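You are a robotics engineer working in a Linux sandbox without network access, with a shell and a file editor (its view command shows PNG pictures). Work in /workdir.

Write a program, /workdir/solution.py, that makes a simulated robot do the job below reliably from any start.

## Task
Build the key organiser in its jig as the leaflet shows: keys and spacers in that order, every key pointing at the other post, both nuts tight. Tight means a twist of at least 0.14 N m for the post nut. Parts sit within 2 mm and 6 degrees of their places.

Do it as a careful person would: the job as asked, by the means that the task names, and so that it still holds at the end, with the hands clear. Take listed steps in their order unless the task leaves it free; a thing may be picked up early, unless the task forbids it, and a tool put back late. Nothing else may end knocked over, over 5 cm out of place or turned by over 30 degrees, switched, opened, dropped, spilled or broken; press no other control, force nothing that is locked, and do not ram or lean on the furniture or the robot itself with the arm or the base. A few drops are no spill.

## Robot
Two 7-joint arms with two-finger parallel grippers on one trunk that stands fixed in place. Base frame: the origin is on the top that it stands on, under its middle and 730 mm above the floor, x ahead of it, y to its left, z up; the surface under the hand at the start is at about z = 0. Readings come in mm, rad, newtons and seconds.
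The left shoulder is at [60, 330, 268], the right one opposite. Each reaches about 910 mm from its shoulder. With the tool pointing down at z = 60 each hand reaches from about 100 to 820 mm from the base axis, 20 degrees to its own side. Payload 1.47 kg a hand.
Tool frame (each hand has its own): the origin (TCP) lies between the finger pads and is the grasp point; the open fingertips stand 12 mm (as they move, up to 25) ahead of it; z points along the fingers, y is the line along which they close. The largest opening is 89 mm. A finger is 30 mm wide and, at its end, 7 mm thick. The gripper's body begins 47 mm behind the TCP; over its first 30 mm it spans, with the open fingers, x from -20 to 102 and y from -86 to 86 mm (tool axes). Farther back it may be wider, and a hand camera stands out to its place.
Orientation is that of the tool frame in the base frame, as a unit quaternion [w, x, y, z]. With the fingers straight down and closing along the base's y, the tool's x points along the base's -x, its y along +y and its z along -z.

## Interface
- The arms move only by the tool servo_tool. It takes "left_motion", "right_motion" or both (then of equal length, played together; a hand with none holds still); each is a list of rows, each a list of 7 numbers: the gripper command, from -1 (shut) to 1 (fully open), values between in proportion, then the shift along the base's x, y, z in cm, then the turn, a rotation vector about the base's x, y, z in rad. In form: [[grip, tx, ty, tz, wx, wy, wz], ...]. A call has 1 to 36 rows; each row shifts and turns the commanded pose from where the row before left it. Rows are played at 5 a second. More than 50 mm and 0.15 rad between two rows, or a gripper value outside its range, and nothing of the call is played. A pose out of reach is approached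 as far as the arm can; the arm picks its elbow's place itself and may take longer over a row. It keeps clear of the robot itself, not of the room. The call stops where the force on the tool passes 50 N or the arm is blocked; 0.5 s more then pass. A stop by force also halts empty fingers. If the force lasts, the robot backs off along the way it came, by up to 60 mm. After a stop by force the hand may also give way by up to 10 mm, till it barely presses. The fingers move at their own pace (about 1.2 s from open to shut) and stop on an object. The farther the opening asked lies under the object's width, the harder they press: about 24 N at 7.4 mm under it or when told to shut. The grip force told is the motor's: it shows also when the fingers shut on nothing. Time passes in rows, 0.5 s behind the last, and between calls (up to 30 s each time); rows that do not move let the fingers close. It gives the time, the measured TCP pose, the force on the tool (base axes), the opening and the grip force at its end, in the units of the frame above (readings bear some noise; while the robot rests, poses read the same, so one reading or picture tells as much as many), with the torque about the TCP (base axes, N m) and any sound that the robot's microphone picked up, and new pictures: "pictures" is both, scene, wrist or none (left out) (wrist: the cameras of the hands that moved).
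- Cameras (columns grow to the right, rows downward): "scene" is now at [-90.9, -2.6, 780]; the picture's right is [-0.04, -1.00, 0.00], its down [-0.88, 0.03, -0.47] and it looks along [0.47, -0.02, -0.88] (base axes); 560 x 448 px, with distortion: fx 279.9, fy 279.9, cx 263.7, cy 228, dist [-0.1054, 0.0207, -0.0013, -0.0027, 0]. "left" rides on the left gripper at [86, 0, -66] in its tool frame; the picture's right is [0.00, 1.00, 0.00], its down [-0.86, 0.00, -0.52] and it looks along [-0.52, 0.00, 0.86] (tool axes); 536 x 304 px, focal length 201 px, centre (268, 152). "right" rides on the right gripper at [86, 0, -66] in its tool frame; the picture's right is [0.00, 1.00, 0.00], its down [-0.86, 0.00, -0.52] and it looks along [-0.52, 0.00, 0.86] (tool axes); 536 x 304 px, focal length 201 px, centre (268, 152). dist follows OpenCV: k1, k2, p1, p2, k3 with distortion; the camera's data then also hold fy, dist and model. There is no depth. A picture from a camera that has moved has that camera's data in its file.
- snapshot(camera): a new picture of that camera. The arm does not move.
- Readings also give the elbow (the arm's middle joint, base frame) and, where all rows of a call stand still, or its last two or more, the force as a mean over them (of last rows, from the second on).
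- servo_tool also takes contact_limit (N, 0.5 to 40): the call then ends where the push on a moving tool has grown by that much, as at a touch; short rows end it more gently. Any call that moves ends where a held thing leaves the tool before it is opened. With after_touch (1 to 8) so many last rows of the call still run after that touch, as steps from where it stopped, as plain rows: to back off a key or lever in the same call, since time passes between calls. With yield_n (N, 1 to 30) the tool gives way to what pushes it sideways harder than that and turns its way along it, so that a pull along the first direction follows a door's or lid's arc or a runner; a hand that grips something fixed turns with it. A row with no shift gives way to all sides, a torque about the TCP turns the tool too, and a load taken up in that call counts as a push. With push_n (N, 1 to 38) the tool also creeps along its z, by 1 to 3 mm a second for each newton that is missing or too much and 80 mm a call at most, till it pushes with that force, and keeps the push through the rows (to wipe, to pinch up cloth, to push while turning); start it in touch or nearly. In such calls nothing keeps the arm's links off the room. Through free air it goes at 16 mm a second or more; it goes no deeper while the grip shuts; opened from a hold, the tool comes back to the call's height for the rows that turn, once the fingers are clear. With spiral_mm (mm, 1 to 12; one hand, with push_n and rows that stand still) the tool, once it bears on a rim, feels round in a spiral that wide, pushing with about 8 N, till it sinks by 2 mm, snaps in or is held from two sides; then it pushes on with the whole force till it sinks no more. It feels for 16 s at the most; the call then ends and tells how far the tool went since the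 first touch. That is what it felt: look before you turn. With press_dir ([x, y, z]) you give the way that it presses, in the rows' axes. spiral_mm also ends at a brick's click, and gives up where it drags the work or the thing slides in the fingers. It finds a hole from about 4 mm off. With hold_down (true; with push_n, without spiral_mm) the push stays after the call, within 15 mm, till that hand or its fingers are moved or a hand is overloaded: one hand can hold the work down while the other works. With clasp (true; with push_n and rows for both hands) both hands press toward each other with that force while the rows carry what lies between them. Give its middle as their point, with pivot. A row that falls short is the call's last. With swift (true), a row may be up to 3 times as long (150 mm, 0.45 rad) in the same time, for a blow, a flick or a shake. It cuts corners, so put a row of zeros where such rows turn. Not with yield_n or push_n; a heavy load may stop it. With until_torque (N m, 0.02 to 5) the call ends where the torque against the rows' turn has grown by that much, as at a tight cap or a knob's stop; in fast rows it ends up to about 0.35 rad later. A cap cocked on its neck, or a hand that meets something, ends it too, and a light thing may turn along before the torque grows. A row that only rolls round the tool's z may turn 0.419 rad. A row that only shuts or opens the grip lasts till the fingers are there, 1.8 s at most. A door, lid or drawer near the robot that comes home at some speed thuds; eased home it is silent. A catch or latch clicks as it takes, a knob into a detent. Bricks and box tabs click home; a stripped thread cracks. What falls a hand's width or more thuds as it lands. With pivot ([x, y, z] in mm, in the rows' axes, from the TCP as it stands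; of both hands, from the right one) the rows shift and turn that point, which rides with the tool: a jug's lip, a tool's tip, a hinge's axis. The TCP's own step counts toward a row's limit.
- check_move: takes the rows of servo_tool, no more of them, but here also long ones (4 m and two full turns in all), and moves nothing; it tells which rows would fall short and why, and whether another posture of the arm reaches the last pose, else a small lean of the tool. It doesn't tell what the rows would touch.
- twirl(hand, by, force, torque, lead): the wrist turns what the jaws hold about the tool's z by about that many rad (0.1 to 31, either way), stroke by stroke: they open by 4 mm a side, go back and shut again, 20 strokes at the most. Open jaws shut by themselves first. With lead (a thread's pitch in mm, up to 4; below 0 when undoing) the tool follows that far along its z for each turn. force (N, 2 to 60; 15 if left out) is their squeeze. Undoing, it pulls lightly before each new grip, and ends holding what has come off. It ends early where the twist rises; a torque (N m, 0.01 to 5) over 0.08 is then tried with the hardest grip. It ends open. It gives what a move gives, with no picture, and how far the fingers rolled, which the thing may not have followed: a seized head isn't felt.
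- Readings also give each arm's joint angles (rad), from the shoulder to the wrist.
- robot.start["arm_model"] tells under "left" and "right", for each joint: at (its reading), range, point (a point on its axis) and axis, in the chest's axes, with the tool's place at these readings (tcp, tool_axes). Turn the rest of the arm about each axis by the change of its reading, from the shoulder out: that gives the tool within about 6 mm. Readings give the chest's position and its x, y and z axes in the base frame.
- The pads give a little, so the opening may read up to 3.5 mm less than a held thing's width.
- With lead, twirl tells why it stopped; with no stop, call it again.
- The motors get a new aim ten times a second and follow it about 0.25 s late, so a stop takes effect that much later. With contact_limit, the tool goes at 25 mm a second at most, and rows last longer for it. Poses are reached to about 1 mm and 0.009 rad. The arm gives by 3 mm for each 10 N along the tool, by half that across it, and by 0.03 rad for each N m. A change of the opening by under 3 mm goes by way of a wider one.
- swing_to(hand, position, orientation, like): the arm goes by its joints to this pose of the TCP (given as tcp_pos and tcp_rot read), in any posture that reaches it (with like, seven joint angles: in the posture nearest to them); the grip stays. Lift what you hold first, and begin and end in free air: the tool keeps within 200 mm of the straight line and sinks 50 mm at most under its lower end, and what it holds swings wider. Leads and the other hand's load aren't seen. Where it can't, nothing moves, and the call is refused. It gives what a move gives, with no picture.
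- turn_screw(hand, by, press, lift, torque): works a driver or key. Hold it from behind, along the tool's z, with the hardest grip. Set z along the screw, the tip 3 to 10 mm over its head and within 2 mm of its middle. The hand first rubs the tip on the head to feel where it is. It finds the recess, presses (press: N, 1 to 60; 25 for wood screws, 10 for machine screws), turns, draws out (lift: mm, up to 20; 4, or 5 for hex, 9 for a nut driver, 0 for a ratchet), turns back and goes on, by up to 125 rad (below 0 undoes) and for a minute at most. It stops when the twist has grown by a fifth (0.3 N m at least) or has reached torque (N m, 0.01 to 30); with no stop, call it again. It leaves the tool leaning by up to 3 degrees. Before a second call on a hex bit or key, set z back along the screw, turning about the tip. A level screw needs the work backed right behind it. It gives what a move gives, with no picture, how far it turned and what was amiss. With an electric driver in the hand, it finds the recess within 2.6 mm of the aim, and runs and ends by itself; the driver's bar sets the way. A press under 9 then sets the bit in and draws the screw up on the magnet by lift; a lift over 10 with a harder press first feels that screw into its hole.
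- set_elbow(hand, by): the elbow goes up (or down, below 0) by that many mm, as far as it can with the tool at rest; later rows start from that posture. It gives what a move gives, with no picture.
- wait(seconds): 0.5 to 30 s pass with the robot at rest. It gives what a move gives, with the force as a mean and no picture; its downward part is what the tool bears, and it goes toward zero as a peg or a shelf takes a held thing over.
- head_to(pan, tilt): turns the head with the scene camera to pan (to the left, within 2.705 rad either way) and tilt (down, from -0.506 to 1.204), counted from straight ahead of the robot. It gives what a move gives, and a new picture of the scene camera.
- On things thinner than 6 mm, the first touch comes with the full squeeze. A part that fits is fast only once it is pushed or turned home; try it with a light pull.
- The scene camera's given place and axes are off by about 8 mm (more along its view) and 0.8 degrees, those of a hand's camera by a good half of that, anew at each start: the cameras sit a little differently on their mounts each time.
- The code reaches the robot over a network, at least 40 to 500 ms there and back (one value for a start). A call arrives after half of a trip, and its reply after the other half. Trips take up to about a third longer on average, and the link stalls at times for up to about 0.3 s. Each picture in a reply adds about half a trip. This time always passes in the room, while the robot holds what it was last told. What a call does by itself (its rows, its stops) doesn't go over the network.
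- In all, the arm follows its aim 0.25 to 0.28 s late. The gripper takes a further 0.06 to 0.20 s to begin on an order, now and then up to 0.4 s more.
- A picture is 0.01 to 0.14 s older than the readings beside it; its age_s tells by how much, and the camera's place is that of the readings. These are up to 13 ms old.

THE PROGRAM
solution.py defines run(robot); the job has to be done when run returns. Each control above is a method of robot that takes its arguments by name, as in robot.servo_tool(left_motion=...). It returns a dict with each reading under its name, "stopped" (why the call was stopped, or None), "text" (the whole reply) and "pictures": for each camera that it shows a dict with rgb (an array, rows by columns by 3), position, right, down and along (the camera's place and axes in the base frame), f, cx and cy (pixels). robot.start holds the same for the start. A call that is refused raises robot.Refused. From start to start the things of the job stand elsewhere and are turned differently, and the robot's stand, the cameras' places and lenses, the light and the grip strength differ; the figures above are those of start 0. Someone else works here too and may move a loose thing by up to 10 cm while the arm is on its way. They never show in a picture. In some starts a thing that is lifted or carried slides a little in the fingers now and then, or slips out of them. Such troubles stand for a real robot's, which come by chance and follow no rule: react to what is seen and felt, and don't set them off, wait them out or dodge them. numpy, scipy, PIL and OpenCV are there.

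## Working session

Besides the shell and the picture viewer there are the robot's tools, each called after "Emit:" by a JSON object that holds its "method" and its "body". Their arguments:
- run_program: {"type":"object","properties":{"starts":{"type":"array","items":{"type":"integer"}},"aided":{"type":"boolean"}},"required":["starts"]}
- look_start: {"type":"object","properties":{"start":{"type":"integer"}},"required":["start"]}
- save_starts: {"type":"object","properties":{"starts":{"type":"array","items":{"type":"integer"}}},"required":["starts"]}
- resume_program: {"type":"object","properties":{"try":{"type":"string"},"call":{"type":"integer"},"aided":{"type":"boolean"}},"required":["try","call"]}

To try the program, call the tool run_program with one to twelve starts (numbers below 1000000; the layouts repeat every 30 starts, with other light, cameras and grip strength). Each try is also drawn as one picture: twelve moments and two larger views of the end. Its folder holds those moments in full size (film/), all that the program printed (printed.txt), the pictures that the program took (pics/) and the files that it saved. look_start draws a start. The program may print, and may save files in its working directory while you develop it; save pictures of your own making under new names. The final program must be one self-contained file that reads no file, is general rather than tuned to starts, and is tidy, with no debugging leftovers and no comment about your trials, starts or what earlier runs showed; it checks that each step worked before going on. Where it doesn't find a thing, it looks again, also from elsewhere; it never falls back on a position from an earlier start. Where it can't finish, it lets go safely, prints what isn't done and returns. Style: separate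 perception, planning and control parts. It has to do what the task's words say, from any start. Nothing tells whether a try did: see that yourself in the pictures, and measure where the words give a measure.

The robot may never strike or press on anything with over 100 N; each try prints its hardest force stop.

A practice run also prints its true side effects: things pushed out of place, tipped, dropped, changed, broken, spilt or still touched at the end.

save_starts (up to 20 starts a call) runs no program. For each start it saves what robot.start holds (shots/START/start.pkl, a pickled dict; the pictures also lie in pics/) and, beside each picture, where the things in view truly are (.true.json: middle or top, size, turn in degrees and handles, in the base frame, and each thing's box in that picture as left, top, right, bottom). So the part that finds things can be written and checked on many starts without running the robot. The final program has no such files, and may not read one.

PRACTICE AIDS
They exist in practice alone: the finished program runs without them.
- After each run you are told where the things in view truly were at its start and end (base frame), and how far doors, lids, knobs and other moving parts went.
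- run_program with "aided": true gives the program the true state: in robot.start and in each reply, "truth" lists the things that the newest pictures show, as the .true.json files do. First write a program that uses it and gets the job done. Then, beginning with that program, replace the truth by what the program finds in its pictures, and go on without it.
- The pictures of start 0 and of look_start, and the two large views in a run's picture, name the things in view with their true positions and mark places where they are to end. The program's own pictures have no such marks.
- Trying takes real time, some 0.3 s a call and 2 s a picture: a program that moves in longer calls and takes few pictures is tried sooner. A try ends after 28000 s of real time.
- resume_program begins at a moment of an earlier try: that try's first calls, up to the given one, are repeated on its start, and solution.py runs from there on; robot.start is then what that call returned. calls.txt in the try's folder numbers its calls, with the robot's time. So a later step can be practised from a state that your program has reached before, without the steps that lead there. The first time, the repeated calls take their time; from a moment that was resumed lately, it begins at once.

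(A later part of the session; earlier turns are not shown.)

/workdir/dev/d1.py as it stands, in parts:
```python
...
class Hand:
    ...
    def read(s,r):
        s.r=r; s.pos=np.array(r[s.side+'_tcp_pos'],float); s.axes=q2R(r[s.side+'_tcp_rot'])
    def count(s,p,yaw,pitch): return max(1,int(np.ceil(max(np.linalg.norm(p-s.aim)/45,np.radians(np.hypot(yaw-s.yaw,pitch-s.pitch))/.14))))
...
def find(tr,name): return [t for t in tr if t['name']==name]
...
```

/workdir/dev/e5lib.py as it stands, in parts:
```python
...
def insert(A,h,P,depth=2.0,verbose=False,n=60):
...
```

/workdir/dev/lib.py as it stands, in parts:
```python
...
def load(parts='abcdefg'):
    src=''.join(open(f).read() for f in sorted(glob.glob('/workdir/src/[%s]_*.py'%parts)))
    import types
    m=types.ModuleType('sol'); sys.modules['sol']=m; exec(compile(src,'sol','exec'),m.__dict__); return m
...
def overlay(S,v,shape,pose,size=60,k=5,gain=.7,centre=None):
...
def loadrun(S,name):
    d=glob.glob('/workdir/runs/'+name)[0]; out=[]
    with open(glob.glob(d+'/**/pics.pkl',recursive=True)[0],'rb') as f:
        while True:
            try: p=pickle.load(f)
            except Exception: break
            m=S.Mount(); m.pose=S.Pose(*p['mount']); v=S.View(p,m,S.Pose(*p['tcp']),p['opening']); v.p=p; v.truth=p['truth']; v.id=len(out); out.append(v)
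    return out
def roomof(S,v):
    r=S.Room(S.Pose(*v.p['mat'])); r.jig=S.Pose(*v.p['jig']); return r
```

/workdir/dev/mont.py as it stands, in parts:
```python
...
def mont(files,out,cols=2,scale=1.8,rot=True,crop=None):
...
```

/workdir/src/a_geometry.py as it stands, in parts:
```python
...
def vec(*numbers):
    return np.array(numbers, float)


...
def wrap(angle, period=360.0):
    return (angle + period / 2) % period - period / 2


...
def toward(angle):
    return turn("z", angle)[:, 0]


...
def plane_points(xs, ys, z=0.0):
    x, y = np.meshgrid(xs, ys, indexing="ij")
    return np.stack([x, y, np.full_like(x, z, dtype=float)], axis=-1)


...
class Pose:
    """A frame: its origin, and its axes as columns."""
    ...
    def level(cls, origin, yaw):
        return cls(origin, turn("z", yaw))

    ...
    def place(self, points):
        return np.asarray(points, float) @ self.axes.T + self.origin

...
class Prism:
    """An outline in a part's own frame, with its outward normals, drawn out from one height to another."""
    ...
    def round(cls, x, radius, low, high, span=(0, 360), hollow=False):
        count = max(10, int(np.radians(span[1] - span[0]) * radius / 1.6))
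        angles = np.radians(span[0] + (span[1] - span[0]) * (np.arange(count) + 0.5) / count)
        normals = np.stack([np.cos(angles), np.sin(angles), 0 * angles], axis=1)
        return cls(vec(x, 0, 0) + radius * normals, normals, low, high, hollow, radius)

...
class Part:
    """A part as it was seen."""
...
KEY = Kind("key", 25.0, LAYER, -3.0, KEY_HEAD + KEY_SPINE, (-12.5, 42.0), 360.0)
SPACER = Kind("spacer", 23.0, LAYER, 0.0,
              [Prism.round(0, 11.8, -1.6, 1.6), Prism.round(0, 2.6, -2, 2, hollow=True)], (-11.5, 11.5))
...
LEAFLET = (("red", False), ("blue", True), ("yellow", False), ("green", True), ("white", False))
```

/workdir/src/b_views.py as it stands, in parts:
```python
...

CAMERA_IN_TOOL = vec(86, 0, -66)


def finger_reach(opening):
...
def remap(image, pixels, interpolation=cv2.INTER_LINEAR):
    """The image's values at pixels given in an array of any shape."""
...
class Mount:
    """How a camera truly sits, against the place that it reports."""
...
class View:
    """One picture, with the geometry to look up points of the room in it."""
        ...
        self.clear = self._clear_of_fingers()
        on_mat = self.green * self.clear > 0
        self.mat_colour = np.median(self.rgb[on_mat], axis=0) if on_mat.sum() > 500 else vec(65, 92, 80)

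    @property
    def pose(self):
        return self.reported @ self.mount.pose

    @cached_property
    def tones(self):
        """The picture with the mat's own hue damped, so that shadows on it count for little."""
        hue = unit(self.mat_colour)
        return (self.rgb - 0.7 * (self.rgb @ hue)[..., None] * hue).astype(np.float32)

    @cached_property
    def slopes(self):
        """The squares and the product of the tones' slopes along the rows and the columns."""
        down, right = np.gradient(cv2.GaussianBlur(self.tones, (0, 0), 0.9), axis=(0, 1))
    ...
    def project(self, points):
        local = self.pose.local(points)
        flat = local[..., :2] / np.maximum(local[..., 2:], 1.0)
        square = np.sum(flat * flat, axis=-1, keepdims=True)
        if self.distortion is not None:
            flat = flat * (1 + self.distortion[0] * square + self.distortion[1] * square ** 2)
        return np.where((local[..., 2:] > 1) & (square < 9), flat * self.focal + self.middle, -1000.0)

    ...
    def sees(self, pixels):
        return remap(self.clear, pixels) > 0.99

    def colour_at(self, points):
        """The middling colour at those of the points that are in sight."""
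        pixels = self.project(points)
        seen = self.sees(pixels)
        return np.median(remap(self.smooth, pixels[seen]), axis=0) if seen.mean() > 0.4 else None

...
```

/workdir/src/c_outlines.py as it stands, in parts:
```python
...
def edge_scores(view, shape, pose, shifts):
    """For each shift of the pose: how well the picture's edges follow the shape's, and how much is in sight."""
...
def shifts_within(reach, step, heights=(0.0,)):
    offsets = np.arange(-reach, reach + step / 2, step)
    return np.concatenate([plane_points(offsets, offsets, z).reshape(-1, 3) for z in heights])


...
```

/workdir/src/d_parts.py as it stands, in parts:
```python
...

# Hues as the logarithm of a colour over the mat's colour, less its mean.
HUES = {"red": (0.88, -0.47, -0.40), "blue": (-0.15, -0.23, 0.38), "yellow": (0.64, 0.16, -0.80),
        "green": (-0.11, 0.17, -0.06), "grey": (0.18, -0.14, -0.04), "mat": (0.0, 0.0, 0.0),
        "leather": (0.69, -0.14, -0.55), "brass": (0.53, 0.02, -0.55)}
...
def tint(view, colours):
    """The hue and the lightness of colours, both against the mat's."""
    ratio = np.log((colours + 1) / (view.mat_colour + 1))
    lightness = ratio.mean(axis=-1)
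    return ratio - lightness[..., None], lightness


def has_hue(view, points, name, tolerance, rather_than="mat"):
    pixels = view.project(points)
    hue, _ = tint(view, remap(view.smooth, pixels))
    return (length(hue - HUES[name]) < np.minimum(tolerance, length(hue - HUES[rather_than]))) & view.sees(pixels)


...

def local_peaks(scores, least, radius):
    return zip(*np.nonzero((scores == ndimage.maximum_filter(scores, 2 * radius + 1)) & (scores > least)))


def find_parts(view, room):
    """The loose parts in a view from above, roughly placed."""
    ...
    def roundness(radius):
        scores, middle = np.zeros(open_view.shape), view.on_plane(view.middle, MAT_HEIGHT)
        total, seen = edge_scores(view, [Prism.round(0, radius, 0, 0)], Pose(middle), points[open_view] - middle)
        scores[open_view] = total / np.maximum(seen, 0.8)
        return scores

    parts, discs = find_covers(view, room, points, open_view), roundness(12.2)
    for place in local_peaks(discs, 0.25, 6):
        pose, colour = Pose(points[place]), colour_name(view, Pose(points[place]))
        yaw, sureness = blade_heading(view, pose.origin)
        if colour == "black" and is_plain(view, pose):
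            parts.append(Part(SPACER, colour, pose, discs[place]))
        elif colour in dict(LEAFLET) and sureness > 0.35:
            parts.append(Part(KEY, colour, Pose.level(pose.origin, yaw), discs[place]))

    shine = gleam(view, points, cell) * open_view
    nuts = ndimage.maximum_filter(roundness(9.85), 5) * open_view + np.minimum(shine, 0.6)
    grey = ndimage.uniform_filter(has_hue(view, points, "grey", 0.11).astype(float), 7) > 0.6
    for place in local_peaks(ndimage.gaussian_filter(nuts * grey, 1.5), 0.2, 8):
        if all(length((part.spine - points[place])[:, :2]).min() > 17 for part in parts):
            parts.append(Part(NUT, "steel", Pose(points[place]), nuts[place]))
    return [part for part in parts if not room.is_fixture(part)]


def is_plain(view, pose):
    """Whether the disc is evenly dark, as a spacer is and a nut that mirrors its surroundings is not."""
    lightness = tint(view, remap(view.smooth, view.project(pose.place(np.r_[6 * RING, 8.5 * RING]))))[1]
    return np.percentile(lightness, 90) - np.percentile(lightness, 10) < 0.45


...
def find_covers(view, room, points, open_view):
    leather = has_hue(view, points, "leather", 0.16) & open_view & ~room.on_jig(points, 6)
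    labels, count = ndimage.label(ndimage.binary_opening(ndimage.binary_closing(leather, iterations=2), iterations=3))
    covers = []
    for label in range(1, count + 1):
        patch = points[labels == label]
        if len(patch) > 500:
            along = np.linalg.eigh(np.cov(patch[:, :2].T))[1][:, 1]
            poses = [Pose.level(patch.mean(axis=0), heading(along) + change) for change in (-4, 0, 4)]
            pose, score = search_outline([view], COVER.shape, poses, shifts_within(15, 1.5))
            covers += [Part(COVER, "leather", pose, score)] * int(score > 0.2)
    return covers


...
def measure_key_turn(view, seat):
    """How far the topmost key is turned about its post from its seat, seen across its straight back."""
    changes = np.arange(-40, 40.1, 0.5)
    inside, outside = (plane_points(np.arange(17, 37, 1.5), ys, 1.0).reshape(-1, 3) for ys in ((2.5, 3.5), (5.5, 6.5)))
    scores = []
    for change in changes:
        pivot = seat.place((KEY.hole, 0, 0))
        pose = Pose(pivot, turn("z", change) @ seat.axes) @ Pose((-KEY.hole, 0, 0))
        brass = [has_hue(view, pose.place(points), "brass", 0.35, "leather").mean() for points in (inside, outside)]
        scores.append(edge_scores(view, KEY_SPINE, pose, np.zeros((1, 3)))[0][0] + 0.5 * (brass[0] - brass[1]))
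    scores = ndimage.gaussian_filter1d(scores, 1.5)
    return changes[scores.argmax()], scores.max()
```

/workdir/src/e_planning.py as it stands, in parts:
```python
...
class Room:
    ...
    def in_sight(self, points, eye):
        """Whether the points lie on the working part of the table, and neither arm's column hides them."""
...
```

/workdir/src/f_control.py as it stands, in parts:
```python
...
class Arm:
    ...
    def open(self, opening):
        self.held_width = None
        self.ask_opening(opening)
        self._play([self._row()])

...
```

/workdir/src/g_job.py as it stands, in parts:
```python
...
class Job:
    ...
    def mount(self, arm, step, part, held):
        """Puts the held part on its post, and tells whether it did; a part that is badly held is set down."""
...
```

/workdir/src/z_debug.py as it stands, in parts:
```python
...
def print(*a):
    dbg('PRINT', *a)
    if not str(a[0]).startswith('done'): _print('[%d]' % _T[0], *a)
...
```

```bash
cd /workdir && for s in 30 32 33 35 38 39 41 42 43 44 57; do echo "== $s"; grep -h "measure_held" runs/013_start$s/log.txt | python -c "
import sys,re
for l in sys.stdin:
    m=re.search(r'#(\d+) (\w+) expected \[(.*?)\] (\S+) seen \[(.*?)\] (\S+) score (\S+) w (\S+) .*?\[\((.*)\)\]',l)
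    if not m: print(l[:150]); continue
    e=[float(x) for x in m[3].split()]; s=[float(x) for x in m[5].split()]
    t=re.search(r'\[(.*?)\], (\S+), (\S+)',m[9]); c=[float(x) for x in t[1].split(',')]
    print('%s#%s dx%.1f dyaw%.1f s%s Tx%.1f Tz%.1f tl%s'%(m[2][0],m[1],s[0]-e[0],float(m[6])-float(m[4]),m[7],c[0]-e[0]-(15 if m[2]=='key' else 0),c[2]-e[2],t[3]),end=' | ')
print()"; done; grep -h "STOP\|TEXT" runs/013_*/log.txt | cut -c10-130 | sed 's/\[.*//; s/row [0-9]*/row N/g; s/short by.*//' | sort | uniq -c | sort -rn | head
```

```text
== 30
k#24 dx1.3 dyaw0.1 s0.52 Tx-0.4 Tz0.5 tl0 | s#29 dx-0.8 dyaw0.0 s0.46 Tx-0.6 Tz0.4 tl1 | k#33 dx-0.5 dyaw0.5 s0.58 Tx-0.7 Tz-0.9 tl1 | s#38 dx-0.2 dyaw0.0 s0.38 Tx-0.9 Tz0.1 tl1 | k#42 dx0.8 dyaw0.7 s0.53 Tx0.3 Tz-0.1 tl0 | s#47 dx0.5 dyaw0.0 s0.44 Tx-0.5 Tz1.2 tl0 | 
== 32
k#24 dx0.3 dyaw-0.7 s0.53 Tx-0.9 Tz-0.8 tl1 | s#29 dx0.0 dyaw0.0 s0.5 Tx-0.1 Tz1.2 tl0 | k#33 dx-1.8 dyaw-0.0 s0.57 Tx-0.2 Tz-1.4 tl0 | 
== 33
k#24 dx0.4 dyaw0.3 s0.55 Tx0.2 Tz-0.7 tl0 | s#29 dx0.6 dyaw0.0 s0.45 Tx0.2 Tz1.3 tl1 | k#33 dx0.3 dyaw-0.2 s0.55 Tx0.1 Tz-1.6 tl0 | s#38 dx-0.4 dyaw0.0 s0.43 Tx0.3 Tz1.2 tl0 | k#42 dx0.6 dyaw0.6 s0.56 Tx0.5 Tz-0.6 tl0 | s#47 dx0.0 dyaw0.0 s0.5 Tx0.3 Tz1.1 tl1 | 
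== 35
k#32 dx0.2 dyaw-0.2 s0.49 Tx-0.8 Tz-0.5 tl0 | s#37 dx0.2 dyaw0.0 s0.43 Tx-0.3 Tz0.6 tl0 | k#41 dx-2.0 dyaw0.1 s0.55 Tx-0.3 Tz-0.9 tl0 | 
== 38
k#24 dx0.2 dyaw0.7 s0.51 Tx-0.4 Tz-0.5 tl0 | s#29 dx0.1 dyaw0.0 s0.46 Tx-0.3 Tz1.3 tl1 | k#33 dx-0.1 dyaw0.8 s0.58 Tx0.2 Tz-1.1 tl0 | s#38 dx0.0 dyaw0.0 s0.43 Tx-0.1 Tz1.2 tl1 | k#42 dx0.7 dyaw0.1 s0.54 Tx-0.2 Tz-0.3 tl0 | s#47 dx-0.4 dyaw0.0 s0.5 Tx-0.2 Tz0.5 tl0 | 
== 39
k#20 dx0.4 dyaw-0.0 s0.56 Tx0.5 Tz-0.7 tl1 | s#25 dx0.3 dyaw0.0 s0.48 Tx-0.7 Tz0.9 tl0 | k#29 dx0.3 dyaw-0.0 s0.5 Tx0.1 Tz0.7 tl5 | s#34 dx0.4 dyaw0.0 s0.39 Tx-0.5 Tz1.0 tl0 | k#38 dx0.7 dyaw0.7 s0.53 Tx0.9 Tz-0.5 tl0 | s#43 dx-0.5 dyaw0.0 s0.5 Tx-0.8 Tz1.0 tl0 | 
== 41
k#24 dx-0.4 dyaw-0.1 s0.52 Tx0.5 Tz-1.6 tl0 | s#29 dx0.1 dyaw0.0 s0.5 Tx-0.1 Tz1.0 tl0 | k#33 dx-0.6 dyaw-0.3 s0.51 Tx0.3 Tz-0.6 tl0 | s#38 dx0.6 dyaw0.0 s0.43 Tx-0.1 Tz1.1 tl0 | k#42 dx0.0 dyaw-0.4 s0.53 Tx0.7 Tz-1.0 tl0 | s#47 dx-0.1 dyaw0.0 s0.48 Tx-0.5 Tz0.8 tl0 | 
== 42
k#24 dx1.6 dyaw0.5 s0.48 Tx0.2 Tz0.0 tl0 | s#29 dx0.5 dyaw0.0 s0.46 Tx-0.3 Tz1.3 tl0 | k#33 dx0.0 dyaw0.3 s0.57 Tx0.2 Tz-1.0 tl0 | s#38 dx-0.9 dyaw0.0 s0.4 Tx-1.1 Tz0.7 tl1 | k#42 dx0.8 dyaw0.4 s0.5 Tx0.2 Tz-0.4 tl1 | s#47 dx0.1 dyaw0.0 s0.52 Tx-0.0 Tz0.4 tl2 | k#70 dx-0.3 dyaw1.0 s0.53 Tx-0.3 Tz-1.0 tl0 | s#75 dx-0.1 dyaw0.0 s0.36 Tx-0.3 Tz0.2 tl1 | k#79 dx1.0 dyaw0.1 s0.5 Tx-0.8 Tz-0.3 tl1 | s#86 dx0.1 dyaw0.0 s0.49 Tx-0.1 Tz0.8 tl1 | c#90 dx-0.7 dyaw-359.9 s0.6 Tx-0.8 Tz-0.4 tl0 | n#100 dx0.5 dyaw0.0 s0.28 Tx-0.8 Tz1.0 tl0 | n#109 dx0.4 dyaw0.0 s0.38 Tx-0.6 Tz0.3 tl0 | 
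== 43
k#20 dx-0.9 dyaw-1.5 s0.49 Tx-0.6 Tz0.3 tl3 | s#25 dx-0.0 dyaw0.0 s0.48 Tx-0.5 Tz0.6 tl1 | k#29 dx-0.2 dyaw0.4 s0.56 Tx-0.3 Tz-0.9 tl1 | s#34 dx-0.1 dyaw0.0 s0.45 Tx-0.5 Tz0.7 tl1 | k#38 dx0.5 dyaw-0.3 s0.5 Tx0.4 Tz-0.4 tl1 | s#43 dx-0.3 dyaw0.0 s0.52 Tx-0.8 Tz1.0 tl1 | k#98 dx-0.2 dyaw0.4 s0.53 Tx0.2 Tz-1.0 tl0 | s#103 dx-0.1 dyaw0.0 s0.3 Tx-0.4 Tz0.4 tl1 | k#107 dx0.6 dyaw-0.1 s0.47 Tx-0.1 Tz-0.5 tl1 | s#114 dx-0.8 dyaw0.0 s0.46 Tx-0.5 Tz0.6 tl1 | c#118 dx-1.0 dyaw-0.1 s0.58 Tx-0.1 Tz-0.5 tl1 | n#125 dx0.3 dyaw0.0 s0.27 Tx-0.1 Tz0.3 tl0 | n#140 dx0.6 dyaw0.0 s0.41 Tx-0.1 Tz0.7 tl0 | 
== 44
k#21 dx-0.1 dyaw0.5 s0.51 Tx-0.7 Tz-0.0 tl1 | s#26 dx-0.2 dyaw0.0 s0.44 Tx-0.8 Tz0.7 tl1 | k#30 dx-1.0 dyaw0.4 s0.6 Tx-0.6 Tz-0.9 tl0 | s#35 dx-1.1 dyaw0.0 s0.42 Tx0.0 Tz-0.9 tl0 | k#39 dx-0.0 dyaw-0.0 s0.51 Tx-0.6 Tz-0.8 tl1 | s#44 dx-0.6 dyaw0.0 s0.47 Tx0.0 Tz-0.1 tl0 | 
== 57
k#24 dx-0.1 dyaw-1.0 s0.55 Tx-0.2 Tz-0.7 tl1 | s#29 dx-0.5 dyaw0.0 s0.48 Tx-0.6 Tz0.3 tl0 | k#33 dx-1.1 dyaw-0.4 s0.55 Tx0.0 Tz-1.2 tl1 | s#38 dx-0.4 dyaw0.0 s0.44 Tx-0.6 Tz0.1 tl1 | k#42 dx0.7 dyaw0.3 s0.57 Tx0.1 Tz-0.3 tl1 | s#47 dx0.1 dyaw0.0 s0.42 Tx-0.3 Tz0.7 tl0 | 
      6   STOP right the twist at the wrist rose to the torque asked for 
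      4   TEXT right hand out of reach, approached as far as the arm can: row N (row N: the arm would meet the robot's body; shor
      2   STOP right the grip shut on nothing 
```

```bash
cd /workdir && for s in 30 32 33 35 38 39 41 42 43 44 57; do echo -n "== $s: "; grep -h "measure_key_turn\|find_post\|measure_on_post" runs/013_start$s/log.txt | awk '{sub(/^\[ */,"[")} /key_turn/{printf "T%s(%s) ",$4,$6} /find_post/{printf "| %s%s ",substr($3,1,1),$NF} /on_post/{printf "h%s(%s,%s) ",$6,$8,substr($9,1,3)}'; echo; done; cut -c1-200 runs/013_start43/log.txt | grep -v "find_parts\|\] open" | tail -32
```

```text
== 30: | T(14s) h1.0(0.41,red) T2.0(1.12) | T(12s) h0.0(0.61,bla) | T(20s) h-0.5(0.61,blu) T1.0(1.24) | T(14s) h-1.0(0.52,bla) | T(21s) h0.0(0.35,yel) T0.0(0.99) | T(13s) h-0.5(0.47,bla) 
== 32: | T(14s) h-0.5(0.43,red) T0.0(1.13) | T(11s) h-0.5(0.59,bla) 
== 33: | T(10s) h0.5(0.45,red) T0.5(1.11) | T(12s) h0.0(0.62,bla) | T(12s) h-1.0(0.61,blu) T2.5(1.29) | T(11s) h0.0(0.58,bla) | T(10s) h-0.5(0.39,yel) T-1.0(1.04) | T(8s) h-0.5(0.48,bla) 
== 35: | T(10s) h0.5(0.43,red) T1.0(1.1) | T(10s) h0.0(0.6,bla) 
== 38: | T(14s) h0.0(0.44,red) T2.0(1.1) | T(10s) h-1.0(0.6,bla) | T(13s) h-1.5(0.6,blu) T-1.0(1.26) | T(21s) h0.0(0.52,bla) | T(11s) h1.0(0.38,yel) T0.0(1.0) | T(10s) h0.0(0.47,bla) 
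== 39: | T(10s) h0.0(0.42,red) T0.5(1.08) | T(11s) h0.5(0.59,bla) | T(20s) h-0.5(0.62,blu) T1.0(1.29) | T(13s) h0.0(0.51,bla) | T(17s) h-1.0(0.37,yel) T3.5(0.78) | T(12s) h0.5(0.47,bla) 
== 41: | T(33s) h0.0(0.47,red) T-1.0(1.13) | T(11s) h0.5(0.56,bla) | T(9s) h1.0(0.62,blu) T2.0(1.27) | T(12s) h0.0(0.51,bla) | T(14s) h-1.5(0.45,yel) T-1.0(0.85) | T(8s) h0.5(0.45,bla) 
== 42: | T(7s) h0.5(0.38,red) T2.0(1.08) | T(12s) h0.0(0.58,bla) | T(11s) h-1.0(0.6,blu) T1.5(1.29) | T(8s) h0.0(0.5,bla) | T(8s) h1.0(0.39,yel) T1.0(0.99) | T(11s) h-1.5(0.45,bla) | T(13s) h-1.5(0.46,gre) T0.5(0.99) | T(10s) h0.5(0.44,bla) | T(15s) h-0.5(0.48,whi) T12.0(0.8) T12.5(0.76) T12.0(0.8) | T(9s) h-1.5(0.48,bla) | T(12s) h1.0(0.55,lea) | T(8s) h1.0(0.51,whi) | T(9s) h4.0(0.55,whi) h1.5(0.43,whi) h-1.0(0.47,whi) 
== 43: | T(11s) h-0.5(0.4,red) T2.0(1.07) | T(17s) h0.5(0.6,bla) | T(13s) h-1.0(0.62,blu) T1.0(1.29) | T(9s) h1.5(0.49,bla) | T(27s) h1.0(0.38,yel) T0.0(1.05) | T(13s) h0.0(0.43,bla) | T(14s) h-1.5(0.46,gre) T0.5(1.08) | T(12s) h-0.5(0.42,bla) | T(15s) h-0.5(0.43,whi) T11.0(0.85) T11.5(0.79) T10.5(0.89) | T(15s) h-1.5(0.5,bla) | T(14s) h-0.5(0.55,lea) | T(15s) h1.0(0.5,whi) h1.0(0.47,whi) | T(8s) h1.0(0.49,bla) h0.5(0.48,whi) 
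== 44: | T(12s) h0.5(0.42,red) T1.0(1.09) | T(11s) h-0.5(0.61,bla) | T(12s) h0.5(0.63,blu) T1.5(1.28) | T(10s) h-1.5(0.53,bla) | T(12s) h-1.0(0.4,yel) T0.5(0.93) | T(11s) h-1.5(0.46,bla) 
== 57: | T(23s) h0.0(0.39,red) T-1.0(1.11) | T(11s) h0.0(0.59,bla) | T(9s) h0.0(0.63,blu) T2.5(1.28) | T(8s) h-0.5(0.53,bla) | T(12s) h1.0(0.37,yel) T0.0(0.83) | T(13s) h0.5(0.44,bla) 
[ 988.1] touch_down -0.32 [-0.9 -0.2  0.6] (6s)
[1006.0] find_post True [ 0.07 -0.27 -1.7 ] [-1.2  1.2  0.5] (15s)
[1070.7] _twirl 31 [ 0.6 -0.1  0.5] [0.0, -0.01, -0.02] [343.3  14.5  93.6] -321 19.72 7 30.2 (65s)
[1150.3]   STOP right the grip shut on nothing [342.6  13.9  97.1] [0.7 0.4 0.6]
[1150.3] _twirl 28.28 [0.7 0.4 0.6] [0.01, 0.0, 0.01] [342.6  13.9  97.1] -243 18.15 7 0.0 (80s)
[1153.4] measure_on_post #126 nut height 1.0 score 0.5 white [('house key', [345.0, 61.0, 41.0], -89.0, 0), ('key space', [345.0, 14.0, 41.0], -89.0, 0), ('house key', [345.0, 32.0, 45.0], 88.0, 0), (
[1173.8]   STOP right the twist at the wrist rose to the torque asked for [344.1  14.7  93.2] [ 0.4 -0.6  0.1]
[1173.8] _twirl 31 [ 0.4 -0.6  0.1] [-0.01, -0.01, 0.0] [344.1  14.7  93.2] -96 0.04 2 29.3 (12s)
[1176.9] measure_on_post #127 nut height 1.0 score 0.47 white [('house key', [345.0, 61.0, 41.0], -89.0, 0), ('key space', [345.0, 14.0, 41.0], -89.0, 0), ('house key', [345.0, 32.0, 45.0], 89.0, 0), 
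[1176.9] PRINT done: put the nut on the post by the ring (layer 7)
[1187.8] measure_nut #128+3 [ 186.9  -227.61   10.45] [-1.    0.03 -0.  ] score 0.33 False None 0.43 [('post nut', [187.0, -228.0, 10.0], 89.0, 90)] (0s)
[1208.9] shut_on True 20.0 [ 186.1 -227.9   30.8] -181 -12 [ 0.4 -0.7 -0.3] (1s)
[1222.9] set_down -12 [ 4.99 -0.   19.75] [240.5 -54.1 113.4] -23 (12s)
[1234.7] measure_nut #131+4 [239.3  -52.91  25.45] [ 0.91 -0.41 -0.  ] score 0.32 False -0.16 None [('post nut', [241.0, -54.0, 25.0], -113.0, 90)] (0s)
[1252.1] shut_on True 20.0 [251.7 -58.4  44.4] -204 -12 [ 0.1 -0.8  0.9] (2s)
[1266.6] set_down 64 [-9.36 -0.   21.34] [248.3 -68.  114. ] -53 (12s)
[1282.0] measure_nut #136+4 [239.69 -55.69  20.7 ] [0. 0. 1.] score 0.54 False -0.27 None [('post nut', [240.0, -56.0, 20.0], 109.0, 0)] (0s)
[1297.3] shut_on True 19.9 [239.5 -55.6  43.1] -90 0 [-0.3  0.2  0.6] (2s)
[1301.9] measure_held #140 nut expected [-0.19  0.   22.4 ] 89.84 seen [ 0.45 -0.   22.4 ] 89.84 score 0.41 w 19.9 tool [343.9  78.3 113.1] [('post nut', [-0.3, 0.1, 23.1], 109.0, 0)] (0s)
[1306.9] touch_down -0.32 [-0.4  0.3 -0.8] (4s)
[1318.6] find_post True [ 0.04 -0.21 -2.  ] [ 0.3 -0.4  0.2] (8s)
[1380.0] _twirl 31 [ 0.9 -0.1  0.2] [0.03, -0.02, 0.04] [344.8  78.7  92.8] -250 18.5 7 30.7 (61s)
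[1440.3] _twirl 29.5 [ 0.  -0.9  0.9] [0.01, 0.0, 0.01] [344.6  78.1  90.6] -250 15.71 6 30.7 (60s)
[1476.0]   STOP right the twist at the wrist rose to the torque asked for [345.4  79.1  90.3] [ 0.1 -0.2  0.4]
[1476.0] _twirl 13.79 [ 0.1 -0.2  0.4] [-0.04, -0.03, 0.01] [345.4  79.1  90.3] -92 4.1 4 30.1 (36s)
[1479.1] measure_on_post #141 nut height 1.0 score 0.49 black [('house key', [345.0, 61.0, 41.0], -89.0, 0), ('key space', [346.0, 14.0, 41.0], -89.0, 0), ('house key', [346.0, 32.0, 45.0], 89.0, 0), 
[1479.1] PRINT done: put the nut on the far post (layer 7)
[1499.0]   STOP right the twist at the wrist rose to the torque asked for [344.5  13.2  91. ] [ 0.1 -0.2  1. ]
[1499.0] _twirl 8 [ 0.1 -0.2  1. ] [-0.03, -0.01, 0.0] [344.5  13.2  91. ] -103 0.04 2 29.2 (12s)
[1502.0] measure_on_post #142 nut height 0.5 score 0.48 white [('house key', [345.0, 61.0, 41.0], -89.0, 0), ('key space', [345.0, 14.0, 41.0], -89.0, 0), ('house key', [345.0, 32.0, 45.0], 89.0, 0), 
[1502.0] PRINT done: check that the first nut is still tight
[1511.2] END real 2552.26
```

```bash
cd /workdir && for s in 30 32 33 35 38 39 41 42 43 44 57; do echo -n "$s: "; grep -h "finish" runs/013_start$s/log.txt | sed 's/.*\] \[ *\([-0-9. ]*\)\] .*\[.*/\1/' | awk '{printf "%s ",$3}'; grep -A1 "slide_down" runs/013_start$s/log.txt | grep "\] open" | head -4 | sed 's/.*\] open [^[]*\[//; s/\].*//' | awk '{printf "| %s ",$3}'; echo; done; grep -h "measure_flat" runs/013_*/log.txt | python -c "
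import sys,re,collections
D=collections.defaultdict(list)
for l in sys.stdin:
    m=re.search(r'#\d+ ([a-z ]+) \[(.*?)\].*score (\S+)',l); D[m[1]].append((float(m[2].split()[2]),float(m[3])))
import numpy as np
for k,v in D.items(): print(k,len(v),np.mean(v,0).round(2),np.min(v,0),np.max(v,0))"
```

```text
30: 14.46 15.62 | 63.9 | 64.2 | 66.3 | 67. 
32: 14.25 15.83 | 63.9 | 64.4 
33: 14.29 15.58 | 64. | 64.4 | 65.2 | 67.9 
35: 14.41 14.77 15.58 | 64.1 | 64.3 
38: 14.27 15.75 | 64.1 | 65.7 | 65.2 | 67.4 
39: 14.31 15.82 | 63.3 | 64.5 | 66.9 | 69.4 
41: 14.87 15.59 | 64.2 | 63.7 | 66.3 | 68.1 
42: 14.06 15.67 | 64.2 | 64.4 | 66.5 | 67. 
43: 14.6 15.72 | 64. | 65.1 | 66.8 | 67.1 
44: 14.62 15.47 | 64.1 | 64.4 | 66.3 | 91. 
57: 14.59 15.36 | 64. | 64.2 | 67.1 | 67.8 
red key 11 [24.5   0.77] [23.84  0.75] [25.19  0.78]
spacer 33 [25.77  0.38] [24.14  0.35] [26.6   0.43]
blue key 11 [24.07  0.66] [23.65  0.62] [24.42  0.69]
yellow key 9 [24.57  0.79] [24.11  0.78] [24.93  0.8 ]
green key 2 [23.79  0.54] [23.65  0.54] [23.93  0.54]
white key 2 [24.92  0.76] [24.89  0.76] [24.94  0.77]
cover 2 [25.03  0.76] [24.79  0.76] [25.27  0.76]
```

```bash
cd /workdir && cat > dev/t1.py <<'E'
import sys; sys.path.insert(0,'dev')
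from lib import *; from mont import mont
S=load(); ims=[]
V=loadrun(S,'013_start30')
for i in (16,19,22,49,51,53):
    im=(255*(V[i].rgb/255)**.8).astype(np.uint8)[::-1,::-1,::-1]; ims.append(im.copy())
mont(ims,'/tmp/m.png',2,1.4,rot=False)
E
python dev/t1.py
```

```text
(no output)
```

View /tmp/m.png

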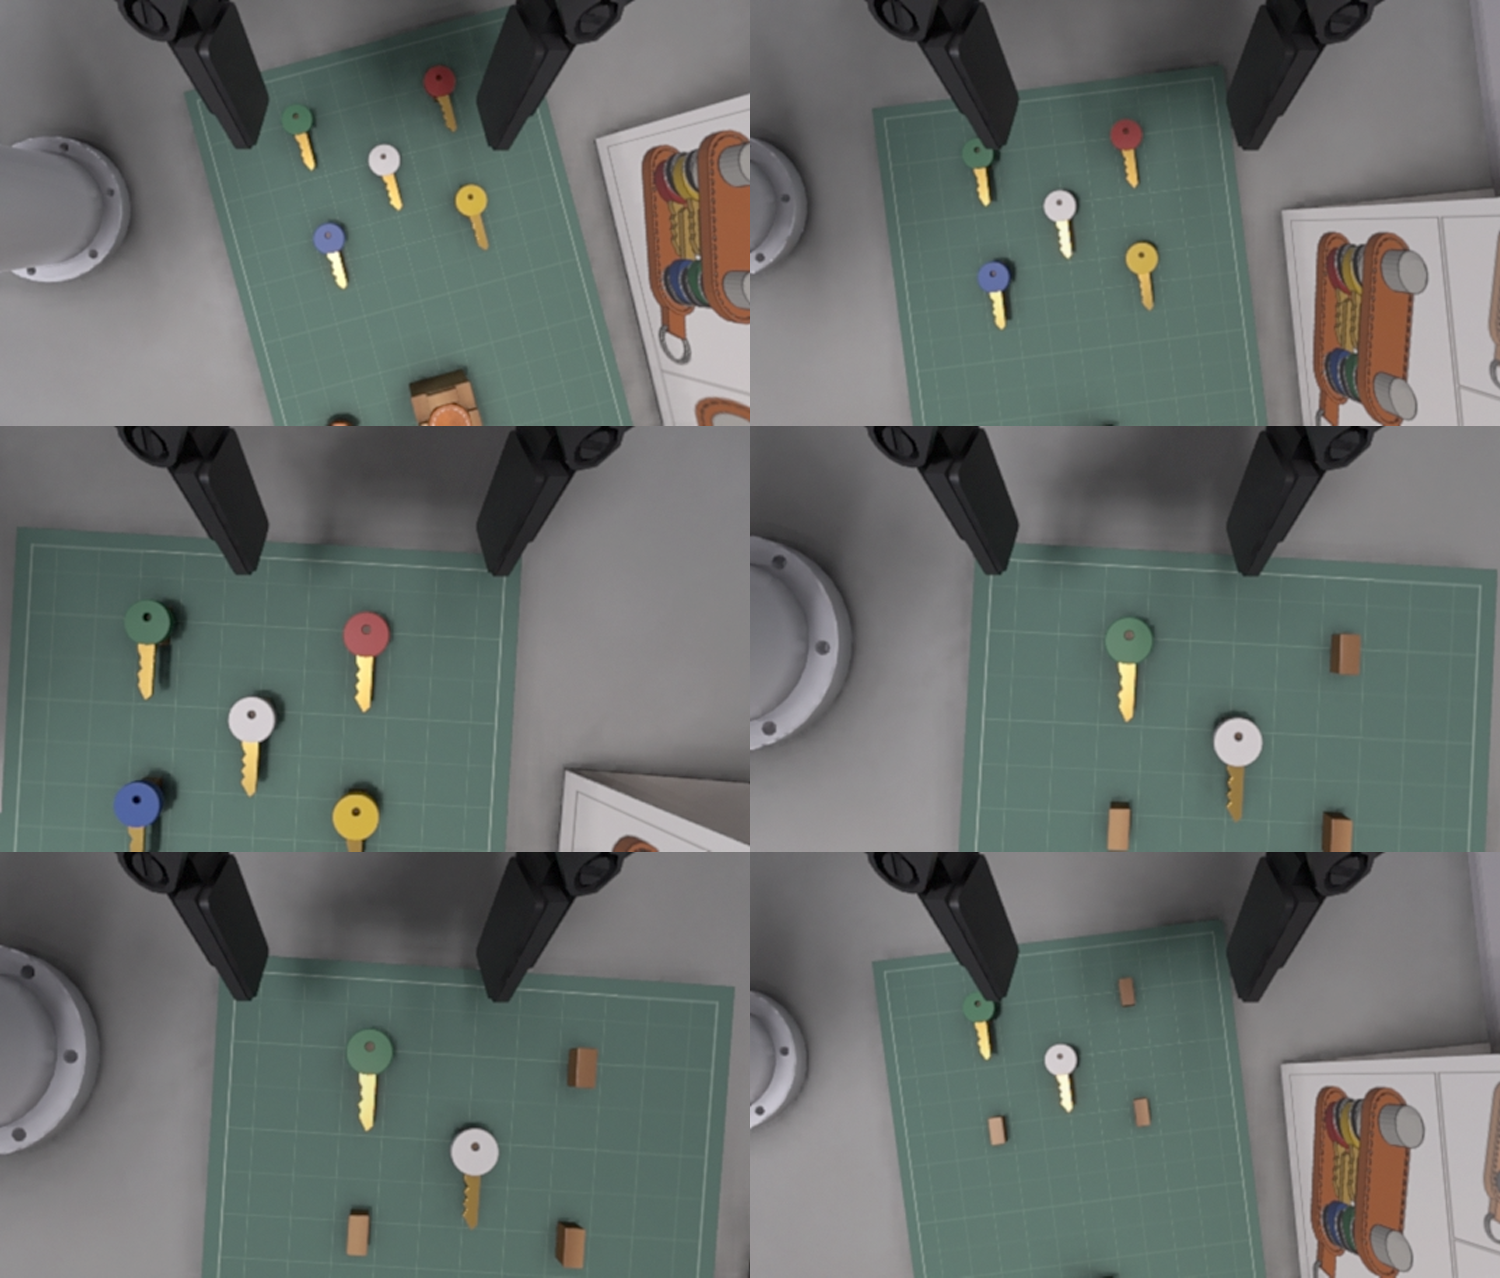

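```bash
cd /workdir && cat > dev/cache.py <<'E'
"""iterate over recorded views"""
import sys,glob,pickle; sys.path.insert(0,'/workdir/dev')
from lib import *
def pics(run):
    with open('/workdir/runs/%s/pics.pkl'%run,'rb') as f:
        out=[]
        while True:
            try: out.append(pickle.load(f))
            except Exception: return out
def view(S,p,i=0,mount=None):
    if mount is None: mount=S.Mount(); mount.pose=S.Pose(*p['mount'])
    v=S.View(p,mount,S.Pose(*p['tcp']),p['opening']); v.p=p; v.truth=p['truth']; v.id=i; return v
def runs(pat='013_*'): return sorted(d.split('/')[-1] for d in glob.glob('/workdir/runs/'+pat))
def is_above(p): return p['along'][2]<-.995 and p['jig'] is not None
KEYS={(60,297):'red',(-60,197):'blue',(60,197):'yellow',(-60,297):'green',(0,247):'white'}
def truth_parts(S,p):
    out=[]
    for t in p['truth']:
        if 'centre' not in t: continue
        c=np.array(t['centre'],float); n=t['name']
        if n=='house key':
            h=c-14.8*S.toward(t['yaw']); l=h-p['mat'][0]
            col=next((v for k,v in KEYS.items() if np.hypot(l[0]-k[0],l[1]-k[1])<8),'blue' if c[2]<20 else None)
            out.append(S.Part(S.KEY,col,S.Pose.level(h,t['yaw'])))
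        elif n in('key spacer','organiser cover','post nut'):
            q=S.Part({'k':S.SPACER,'o':S.COVER,'p':S.NUT}[n[0]],n,S.Pose.level(c,t['yaw'])); q.tilt=t['tilt']; out.append(q)
    return out
E
cat > dev/t2.py <<'E'
import sys; sys.path.insert(0,'dev')
from cache import *; import collections,colorsys
S=load(); D=collections.defaultdict(list); G=np.exp(-np.array(S.HUES['grey']))
def hsv(v,c):
    c=c/v.mat_colour*G; h,s,val=colorsys.rgb_to_hsv(*c); return ((h*360+40)%360-40,s,val)
for r in runs():
  for i,p in enumerate(pics(r)):
    if not is_above(p): continue
    v=view(S,p,i); room=roomof(S,v)
    def add(n,pts,*x):
        px=v.project(pts)
        if v.sees(px).all() and np.linalg.norm((pts[0]-v.pose.origin)[:2])<1.15*(v.pose.origin[2]-15): D[n].append((*hsv(v,v.colour_at(pts)),*x))
    for q in truth_parts(S,p):
        if q.pose.origin[2]>30: continue
        if q.kind is S.KEY:
            d=S.edge_scores(v,[S.Prism.round(0,12.2,0,0)],S.Pose(q.pose.origin-S.UP),S.shifts_within(3,1.5))
            if d[1].min()<.95: continue
            add(q.colour,q.pose.place(7*S.RING),d[0].max()); add('blade',q.pose.place([(x,1,1) for x in range(17,34)]),0)
        elif q.kind is S.SPACER: add('spacer',q.pose.place(7*S.RING),0)
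        elif q.kind is S.COVER: add('cover',q.pose.place([(x,y,2) for x in range(-20,21,5) for y in (-8,0,8)]),0)
        else: add('nut',q.pose.place(5*S.RING),0)
    T=[q.pose.origin for q in truth_parts(S,p)]
    for k in list(KEYS)+[(60,-190),(60,-245),(60,-300),(0,-217),(0,-272)]:
        c=room.mat.place((*k,8))
        if p['t']>250 and all(np.linalg.norm((c-t)[:2])>20 for t in T): add('rest',c+1.5*S.RING,0)
    for k in ((0,120),(-110,250),(100,-100),(-100,-280)): add('mat',room.mat.place((*k,0))+8*S.RING,0)
    for k in ((-180,100),(-180,-100),(0,390),(0,-390)): add('table',room.mat.place((*k,-15))+8*S.RING,0)
for n,x in D.items():
    x=np.array(x); P=np.percentile(x,(0,2,50,98,100),axis=0)
    print('%-7s %4d'%(n,len(x)),'H',P[:,0].round(),'S',P[:,1],'V',P[:,2],*(['disc',P[:,3]] if P[4,3] else []))
E
time python dev/t2.py
```

```text
red       30 H [-1. -1.  0.  1.  1.] S [0.5  0.5  0.58 0.69 0.69] V [0.89 0.9  1.5  1.86 1.89] disc [0.66 0.67 0.72 0.79 0.79]
blade   1121 H [ 39.  39.  43.  97. 194.] S [0.02 0.07 0.59 0.64 0.68] V [1.05 1.16 2.29 3.17 3.37]
blue     181 H [222. 223. 224. 226. 227.] S [0.42 0.43 0.56 0.64 0.65] V [0.72 0.73 1.67 1.9  2.09] disc [0.59 0.61 0.71 0.75 0.76]
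yellow   123 H [46. 46. 48. 49. 49.] S [0.61 0.62 0.75 0.78 0.79] V [0.92 0.95 2.18 2.36 2.53] disc [0.66 0.68 0.78 0.82 0.83]
green    352 H [137. 138. 143. 148. 149.] S [0.29 0.31 0.4  0.52 0.53] V [0.4  0.51 1.26 1.48 1.51] disc [0.34 0.39 0.52 0.62 0.67]
white    498 H [-35.  14. 178. 263. 318.] S [0.   0.   0.01 0.03 0.05] V [0.94 1.05 2.3  2.43 2.59] disc [0.58 0.64 0.76 0.82 0.83]
mat     1901 H [153. 157. 160. 163. 168.] S [0.15 0.26 0.28 0.29 0.31] V [0.55 0.72 1.16 1.23 1.33]
table   1576 H [ -7.  84. 158. 191. 252.] S [0.   0.01 0.02 0.04 0.06] V [0.59 0.78 1.58 1.74 1.9 ]
spacer   921 H [-40. -37.  -5. 316. 320.] S [0.   0.01 0.04 0.07 0.11] V [0.18 0.23 0.55 0.91 0.97]
nut     1139 H [ 18.  38. 198. 230. 295.] S [0.   0.01 0.04 0.22 0.32] V [0.76 0.95 1.96 2.64 3.23]
cover    449 H [21. 21. 22. 24. 25.] S [0.55 0.56 0.62 0.69 0.7 ] V [1.98 1.99 2.09 2.26 2.44]
rest    2242 H [18. 22. 27. 32. 33.] S [0.12 0.17 0.43 0.53 0.54] V [0.46 0.6  1.5  2.06 2.15]
real	0m52.656s
user	0m42.879s
sys	0m6.614s
```

```bash
cd /workdir && python - <<'E'
def sub(f, a, b):
    s=open(f).read(); assert s.count(a)>=1, (f,a); open(f,'w').write(s.replace(a,b,1))
B='src/b_views.py'; D='src/d_parts.py'
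sub(B,'''CAMERA_IN_TOOL = vec(86, 0, -66)
''','''CAMERA_IN_TOOL = vec(86, 0, -66)
MAT_TINT = vec(0.835, 1.15, 1.04)
''')
sub(B,'''    @cached_property
    def slopes(self):''','''    def hsv(self, colours):
        """Hue, saturation and value of colours, with the light's own cast and strength taken from the mat."""
        balanced = (colours * MAT_TINT / self.mat_colour).astype(np.float32)
        return np.moveaxis(cv2.cvtColor(balanced.reshape(-1, 1, 3), cv2.COLOR_RGB2HSV).reshape(colours.shape), -1, 0)

    @cached_property
    def stuffs(self):
        """Masks of what looks like brass, leather and bare grey. Brass may glare till it is white."""
        hue, saturation, _ = self.hsv(self.smooth)
        masks = {"brass": (hue > 35) & (hue < 80) & (saturation > 0.25) | (self.smooth[..., :2].min(axis=2) > 244),
                 "leather": (hue > 14) & (hue < 29) & (saturation > 0.45), "grey": saturation < 0.16}
        return {name: mask * self.clear for name, mask in masks.items()}

    def shows(self, stuff, points):
        return remap(self.stuffs[stuff], self.project(points))

    @cached_property
    def slopes(self):''')
s=open(D).read()
a=s.index('# Hues as'); b=s.index('def local_peaks')
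s=s[:a]+'''HUES = {"red": 0, "leather": 23, "yellow": 48, "green": 144, "mat": 161, "blue": 224}
RING = np.array([toward(angle) for angle in range(0, 360, 20)])


def colour_name(view, pose, dark=1.1):
    """The colour of the disc at this pose; a grey one is black if its value is below dark."""
    colour = view.colour_at(pose.place(7 * RING))
    if colour is None:
        return None
    hue, saturation, value = view.hsv(colour)
    if saturation < 0.16:
        return "black" if value < dark else "white"
    return min(HUES, key=lambda name: abs(wrap(hue - HUES[name])))


def blade_heading(view, middle):
    """The way that a brass blade points from a key's head, and how surely."""
    headings = np.arange(0, 360, 3)
    blade = plane_points(np.arange(15, 38, 2.0), (-1.5, 0, 1.5)).reshape(-1, 3)
    beside = plane_points(np.arange(20, 38, 2.0), (-8, 8)).reshape(-1, 3)
    shares = [view.shows("brass", np.array([Pose.level(middle, yaw).place(points) for yaw in headings])).mean(axis=1)
              for points in (blade, beside)]
    scores = ndimage.gaussian_filter1d(shares[0] - 0.7 * shares[1], 1.5, mode="wrap")
    return float(headings[scores.argmax()]), scores.max()


'''+s[b:]
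s=s.replace('''        pose, colour = Pose(points[place]), colour_name(view, Pose(points[place]))
        yaw, sureness = blade_heading(view, pose.origin)
        if colour == "black" and is_plain(view, pose):
            parts.append(Part(SPACER, colour, pose, discs[place]))
        elif colour in dict(LEAFLET) and sureness > 0.35:
            parts.append(Part(KEY, colour, Pose.level(pose.origin, yaw), discs[place]))
''','''        pose = Pose(points[place])
        yaw, sureness = blade_heading(view, pose.origin)
        colour = colour_name(view, pose, dark=0.85 if sureness > 0.45 else 1.1)
        if colour in dict(LEAFLET) and sureness > 0.45:
            parts.append(Part(KEY, colour, Pose.level(pose.origin, yaw), discs[place]))
        elif colour == "black" and is_plain(view, pose):
            parts.append(Part(SPACER, colour, pose, discs[place]))
''')
s=s.replace('''ndimage.uniform_filter(has_hue(view, points, "grey", 0.11).astype(float), 7) > 0.6''','''ndimage.uniform_filter(view.shows("grey", points), 7) > 0.6''')
s=s.replace('''    lightness = tint(view, remap(view.smooth, view.project(pose.place(np.r_[6 * RING, 8.5 * RING]))))[1]
''','''    lightness = np.log(remap(view.smooth, view.project(pose.place(np.r_[6 * RING, 8.5 * RING]))).mean(axis=1) + 1)
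''')
s=s.replace('''has_hue(view, points, "leather", 0.16) & open_view''','''(view.shows("leather", points) > 0.5) & open_view''')
s=s.replace('''has_hue(view, pose.place(points), "brass", 0.35, "leather").mean()''','''view.shows("brass", pose.place(points)).mean()''')
open(D,'w').write(s)
E
cat > dev/t_find.py <<'E'
import sys; sys.path.insert(0,'dev')
from cache import *; import collections; from multiprocessing import Pool
S=load()
def one(r):
  out=[]
  for i,p in enumerate(pics(r)):
    if not is_above(p) or (p['t']>650 and r[-2:] not in('42','43') or p['t']>400 and r[-2:] in('32','35')) and r[:3]=='013': continue
    v=view(S,p,i); room=roomof(S,v); F=S.find_parts(v,room); T=truth_parts(S,p); eye=v.pose.origin; used=set()
    for q in T:
        if q.pose.origin[2]>30: continue
        m=[f for f in F if f.kind is q.kind and np.linalg.norm((f.pose.origin-q.pose.origin)[:2])<10]; used|=set(m)
        good=[f for f in m if q.kind is not S.KEY or (f.colour==q.colour and abs(S.wrap(f.pose.yaw-q.pose.yaw))<12)]
        should=v.sees(v.project(np.r_[q.pose.origin+16*S.RING,q.spine])).all() and np.linalg.norm((q.pose.origin-eye)[:2])<eye[2]-35 and room.in_sight(q.pose.origin,eye)
        n=q.name if q.kind is not S.NUT else 'nut%d%s'%(q.tilt,'' if q.pose.origin[2]>15 else 't')
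        if good: out.append((n,'TP',r,i,good[0].pose.origin,good[0].score))
        elif should or m: out.append((n,'FN',r,i,q.pose.origin,0))
    for f in F:
        if f not in used and not any(f.kind is q.kind and np.linalg.norm((f.pose.origin-q.pose.origin)[:2])<10 for q in T): out.append((f.name,'FP',r,i,f.pose.origin,f.score))
  return out
if __name__=='__main__':
  import cv2; cv2.setNumThreads(1)
  R=sum(Pool(2).map(one,runs(sys.argv[1] if len(sys.argv)>1 else '013_*'),1),[]); pickle.dump(R,open('/tmp/find.pkl','wb'))
  D=collections.defaultdict(list)
  for x in R: D[x[:2]].append(x)
  for k in sorted(D): print(k,len(D[k]),np.percentile([x[5] for x in D[k]],(0,10,50,90,100)),[(x[2][9:],x[3]) for x in D[k][:6]] if k[1]!='TP' else '')
E
export OMP_NUM_THREADS=1 OPENBLAS_NUM_THREADS=1; time python dev/t_find.py
```

```text
('blue key', 'FN') 3 [0. 0. 0. 0. 0.] [('32', 34), ('32', 35), ('32', 68)]
('blue key', 'TP') 75 [0.58 0.67 0.7  0.73 0.73] 
('cover', 'FP') 3 [0.24 0.26 0.33 0.35 0.36] [('38', 59), ('41', 18), ('41', 78)]
('cover', 'TP') 206 [0.28 0.77 0.79 0.81 0.84] 
('green key', 'TP') 194 [0.25 0.4  0.52 0.6  0.64] 
('nut', 'FP') 552 [0.21 0.23 0.29 0.68 1.17] [('30', 19), ('30', 22), ('30', 27), ('30', 27), ('30', 27), ('30', 27)]
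('nut0', 'FN') 7 [0. 0. 0. 0. 0.] [('30', 59), ('30', 76), ('30', 90), ('41', 65), ('41', 76), ('42', 20)]
('nut0', 'TP') 396 [0.3  1.1  1.23 1.29 1.35] 
('nut0t', 'TP') 39 [0.91 0.95 1.01 1.14 1.17] 
('nut180t', 'TP') 25 [0.38 0.48 0.73 0.89 0.94] 
('nut90', 'TP') 4 [0.78 0.79 0.85 0.91 0.92] 
('nut90t', 'TP') 97 [0.3  0.59 0.82 0.94 1.01] 
('red key', 'TP') 30 [0.68 0.68 0.71 0.76 0.78] 
('spacer', 'FP') 14 [0.26 0.26 0.31 0.5  0.52] [('30', 59), ('30', 76), ('30', 90), ('32', 58), ('33', 56), ('33', 73)]
('spacer', 'TP') 509 [0.26 0.41 0.53 0.58 0.63] 
('white key', 'FN') 10 [0. 0. 0. 0. 0.] [('30', 19), ('30', 53), ('30', 70), ('32', 55), ('33', 69), ('39', 65)]
('white key', 'FP') 2 [0.32 0.32 0.33 0.34 0.34] [('42', 88), ('43', 116)]
('white key', 'TP') 205 [0.28 0.67 0.76 0.81 0.83] 
('yellow key', 'TP') 67 [0.7  0.72 0.78 0.82 0.83] 
real	8m1.889s
user	11m46.869s
sys	1m39.587s
```

```bash
cd /workdir && cat > dev/t3.py <<'E'
import sys; sys.path.insert(0,'dev')
from cache import *; from mont import mont; import cv2
S=load(); R=pickle.load(open('/tmp/find.pkl','rb'))
sel=[]
for k,n in ((('blue key','FN'),3),(('white key','FN'),4),(('nut0','FN'),3),(('cover','FP'),2),(('spacer','FP'),7),(('white key','FP'),1)):
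    x=[r for r in R if r[:2]==k]; sel+=x[::max(1,len(x)//n)][:n]
x=sorted([r for r in R if r[:2]==('nut','FP')],key=lambda r:-r[5]); sel+=x[:140:7]
P={}; ims=[]
for n,t,r,i,c,s in sel:
    if r not in P: P[r]=pics(r)
    v=view(S,P[r][i],i); im=overlay(S,v,[S.Prism.round(0,14,0,0)],S.Pose(c),76,2.5,.9)
    cv2.putText(im,'%s %s %s#%d %.2f'%(n[:6],t,r[9:],i,s),(2,12),0,.42,(0,255,255),1); ims.append(im)
mont(ims,'/tmp/m.png',8,1,rot=False)
E
python dev/t3.py
```

```text
(no output)
```

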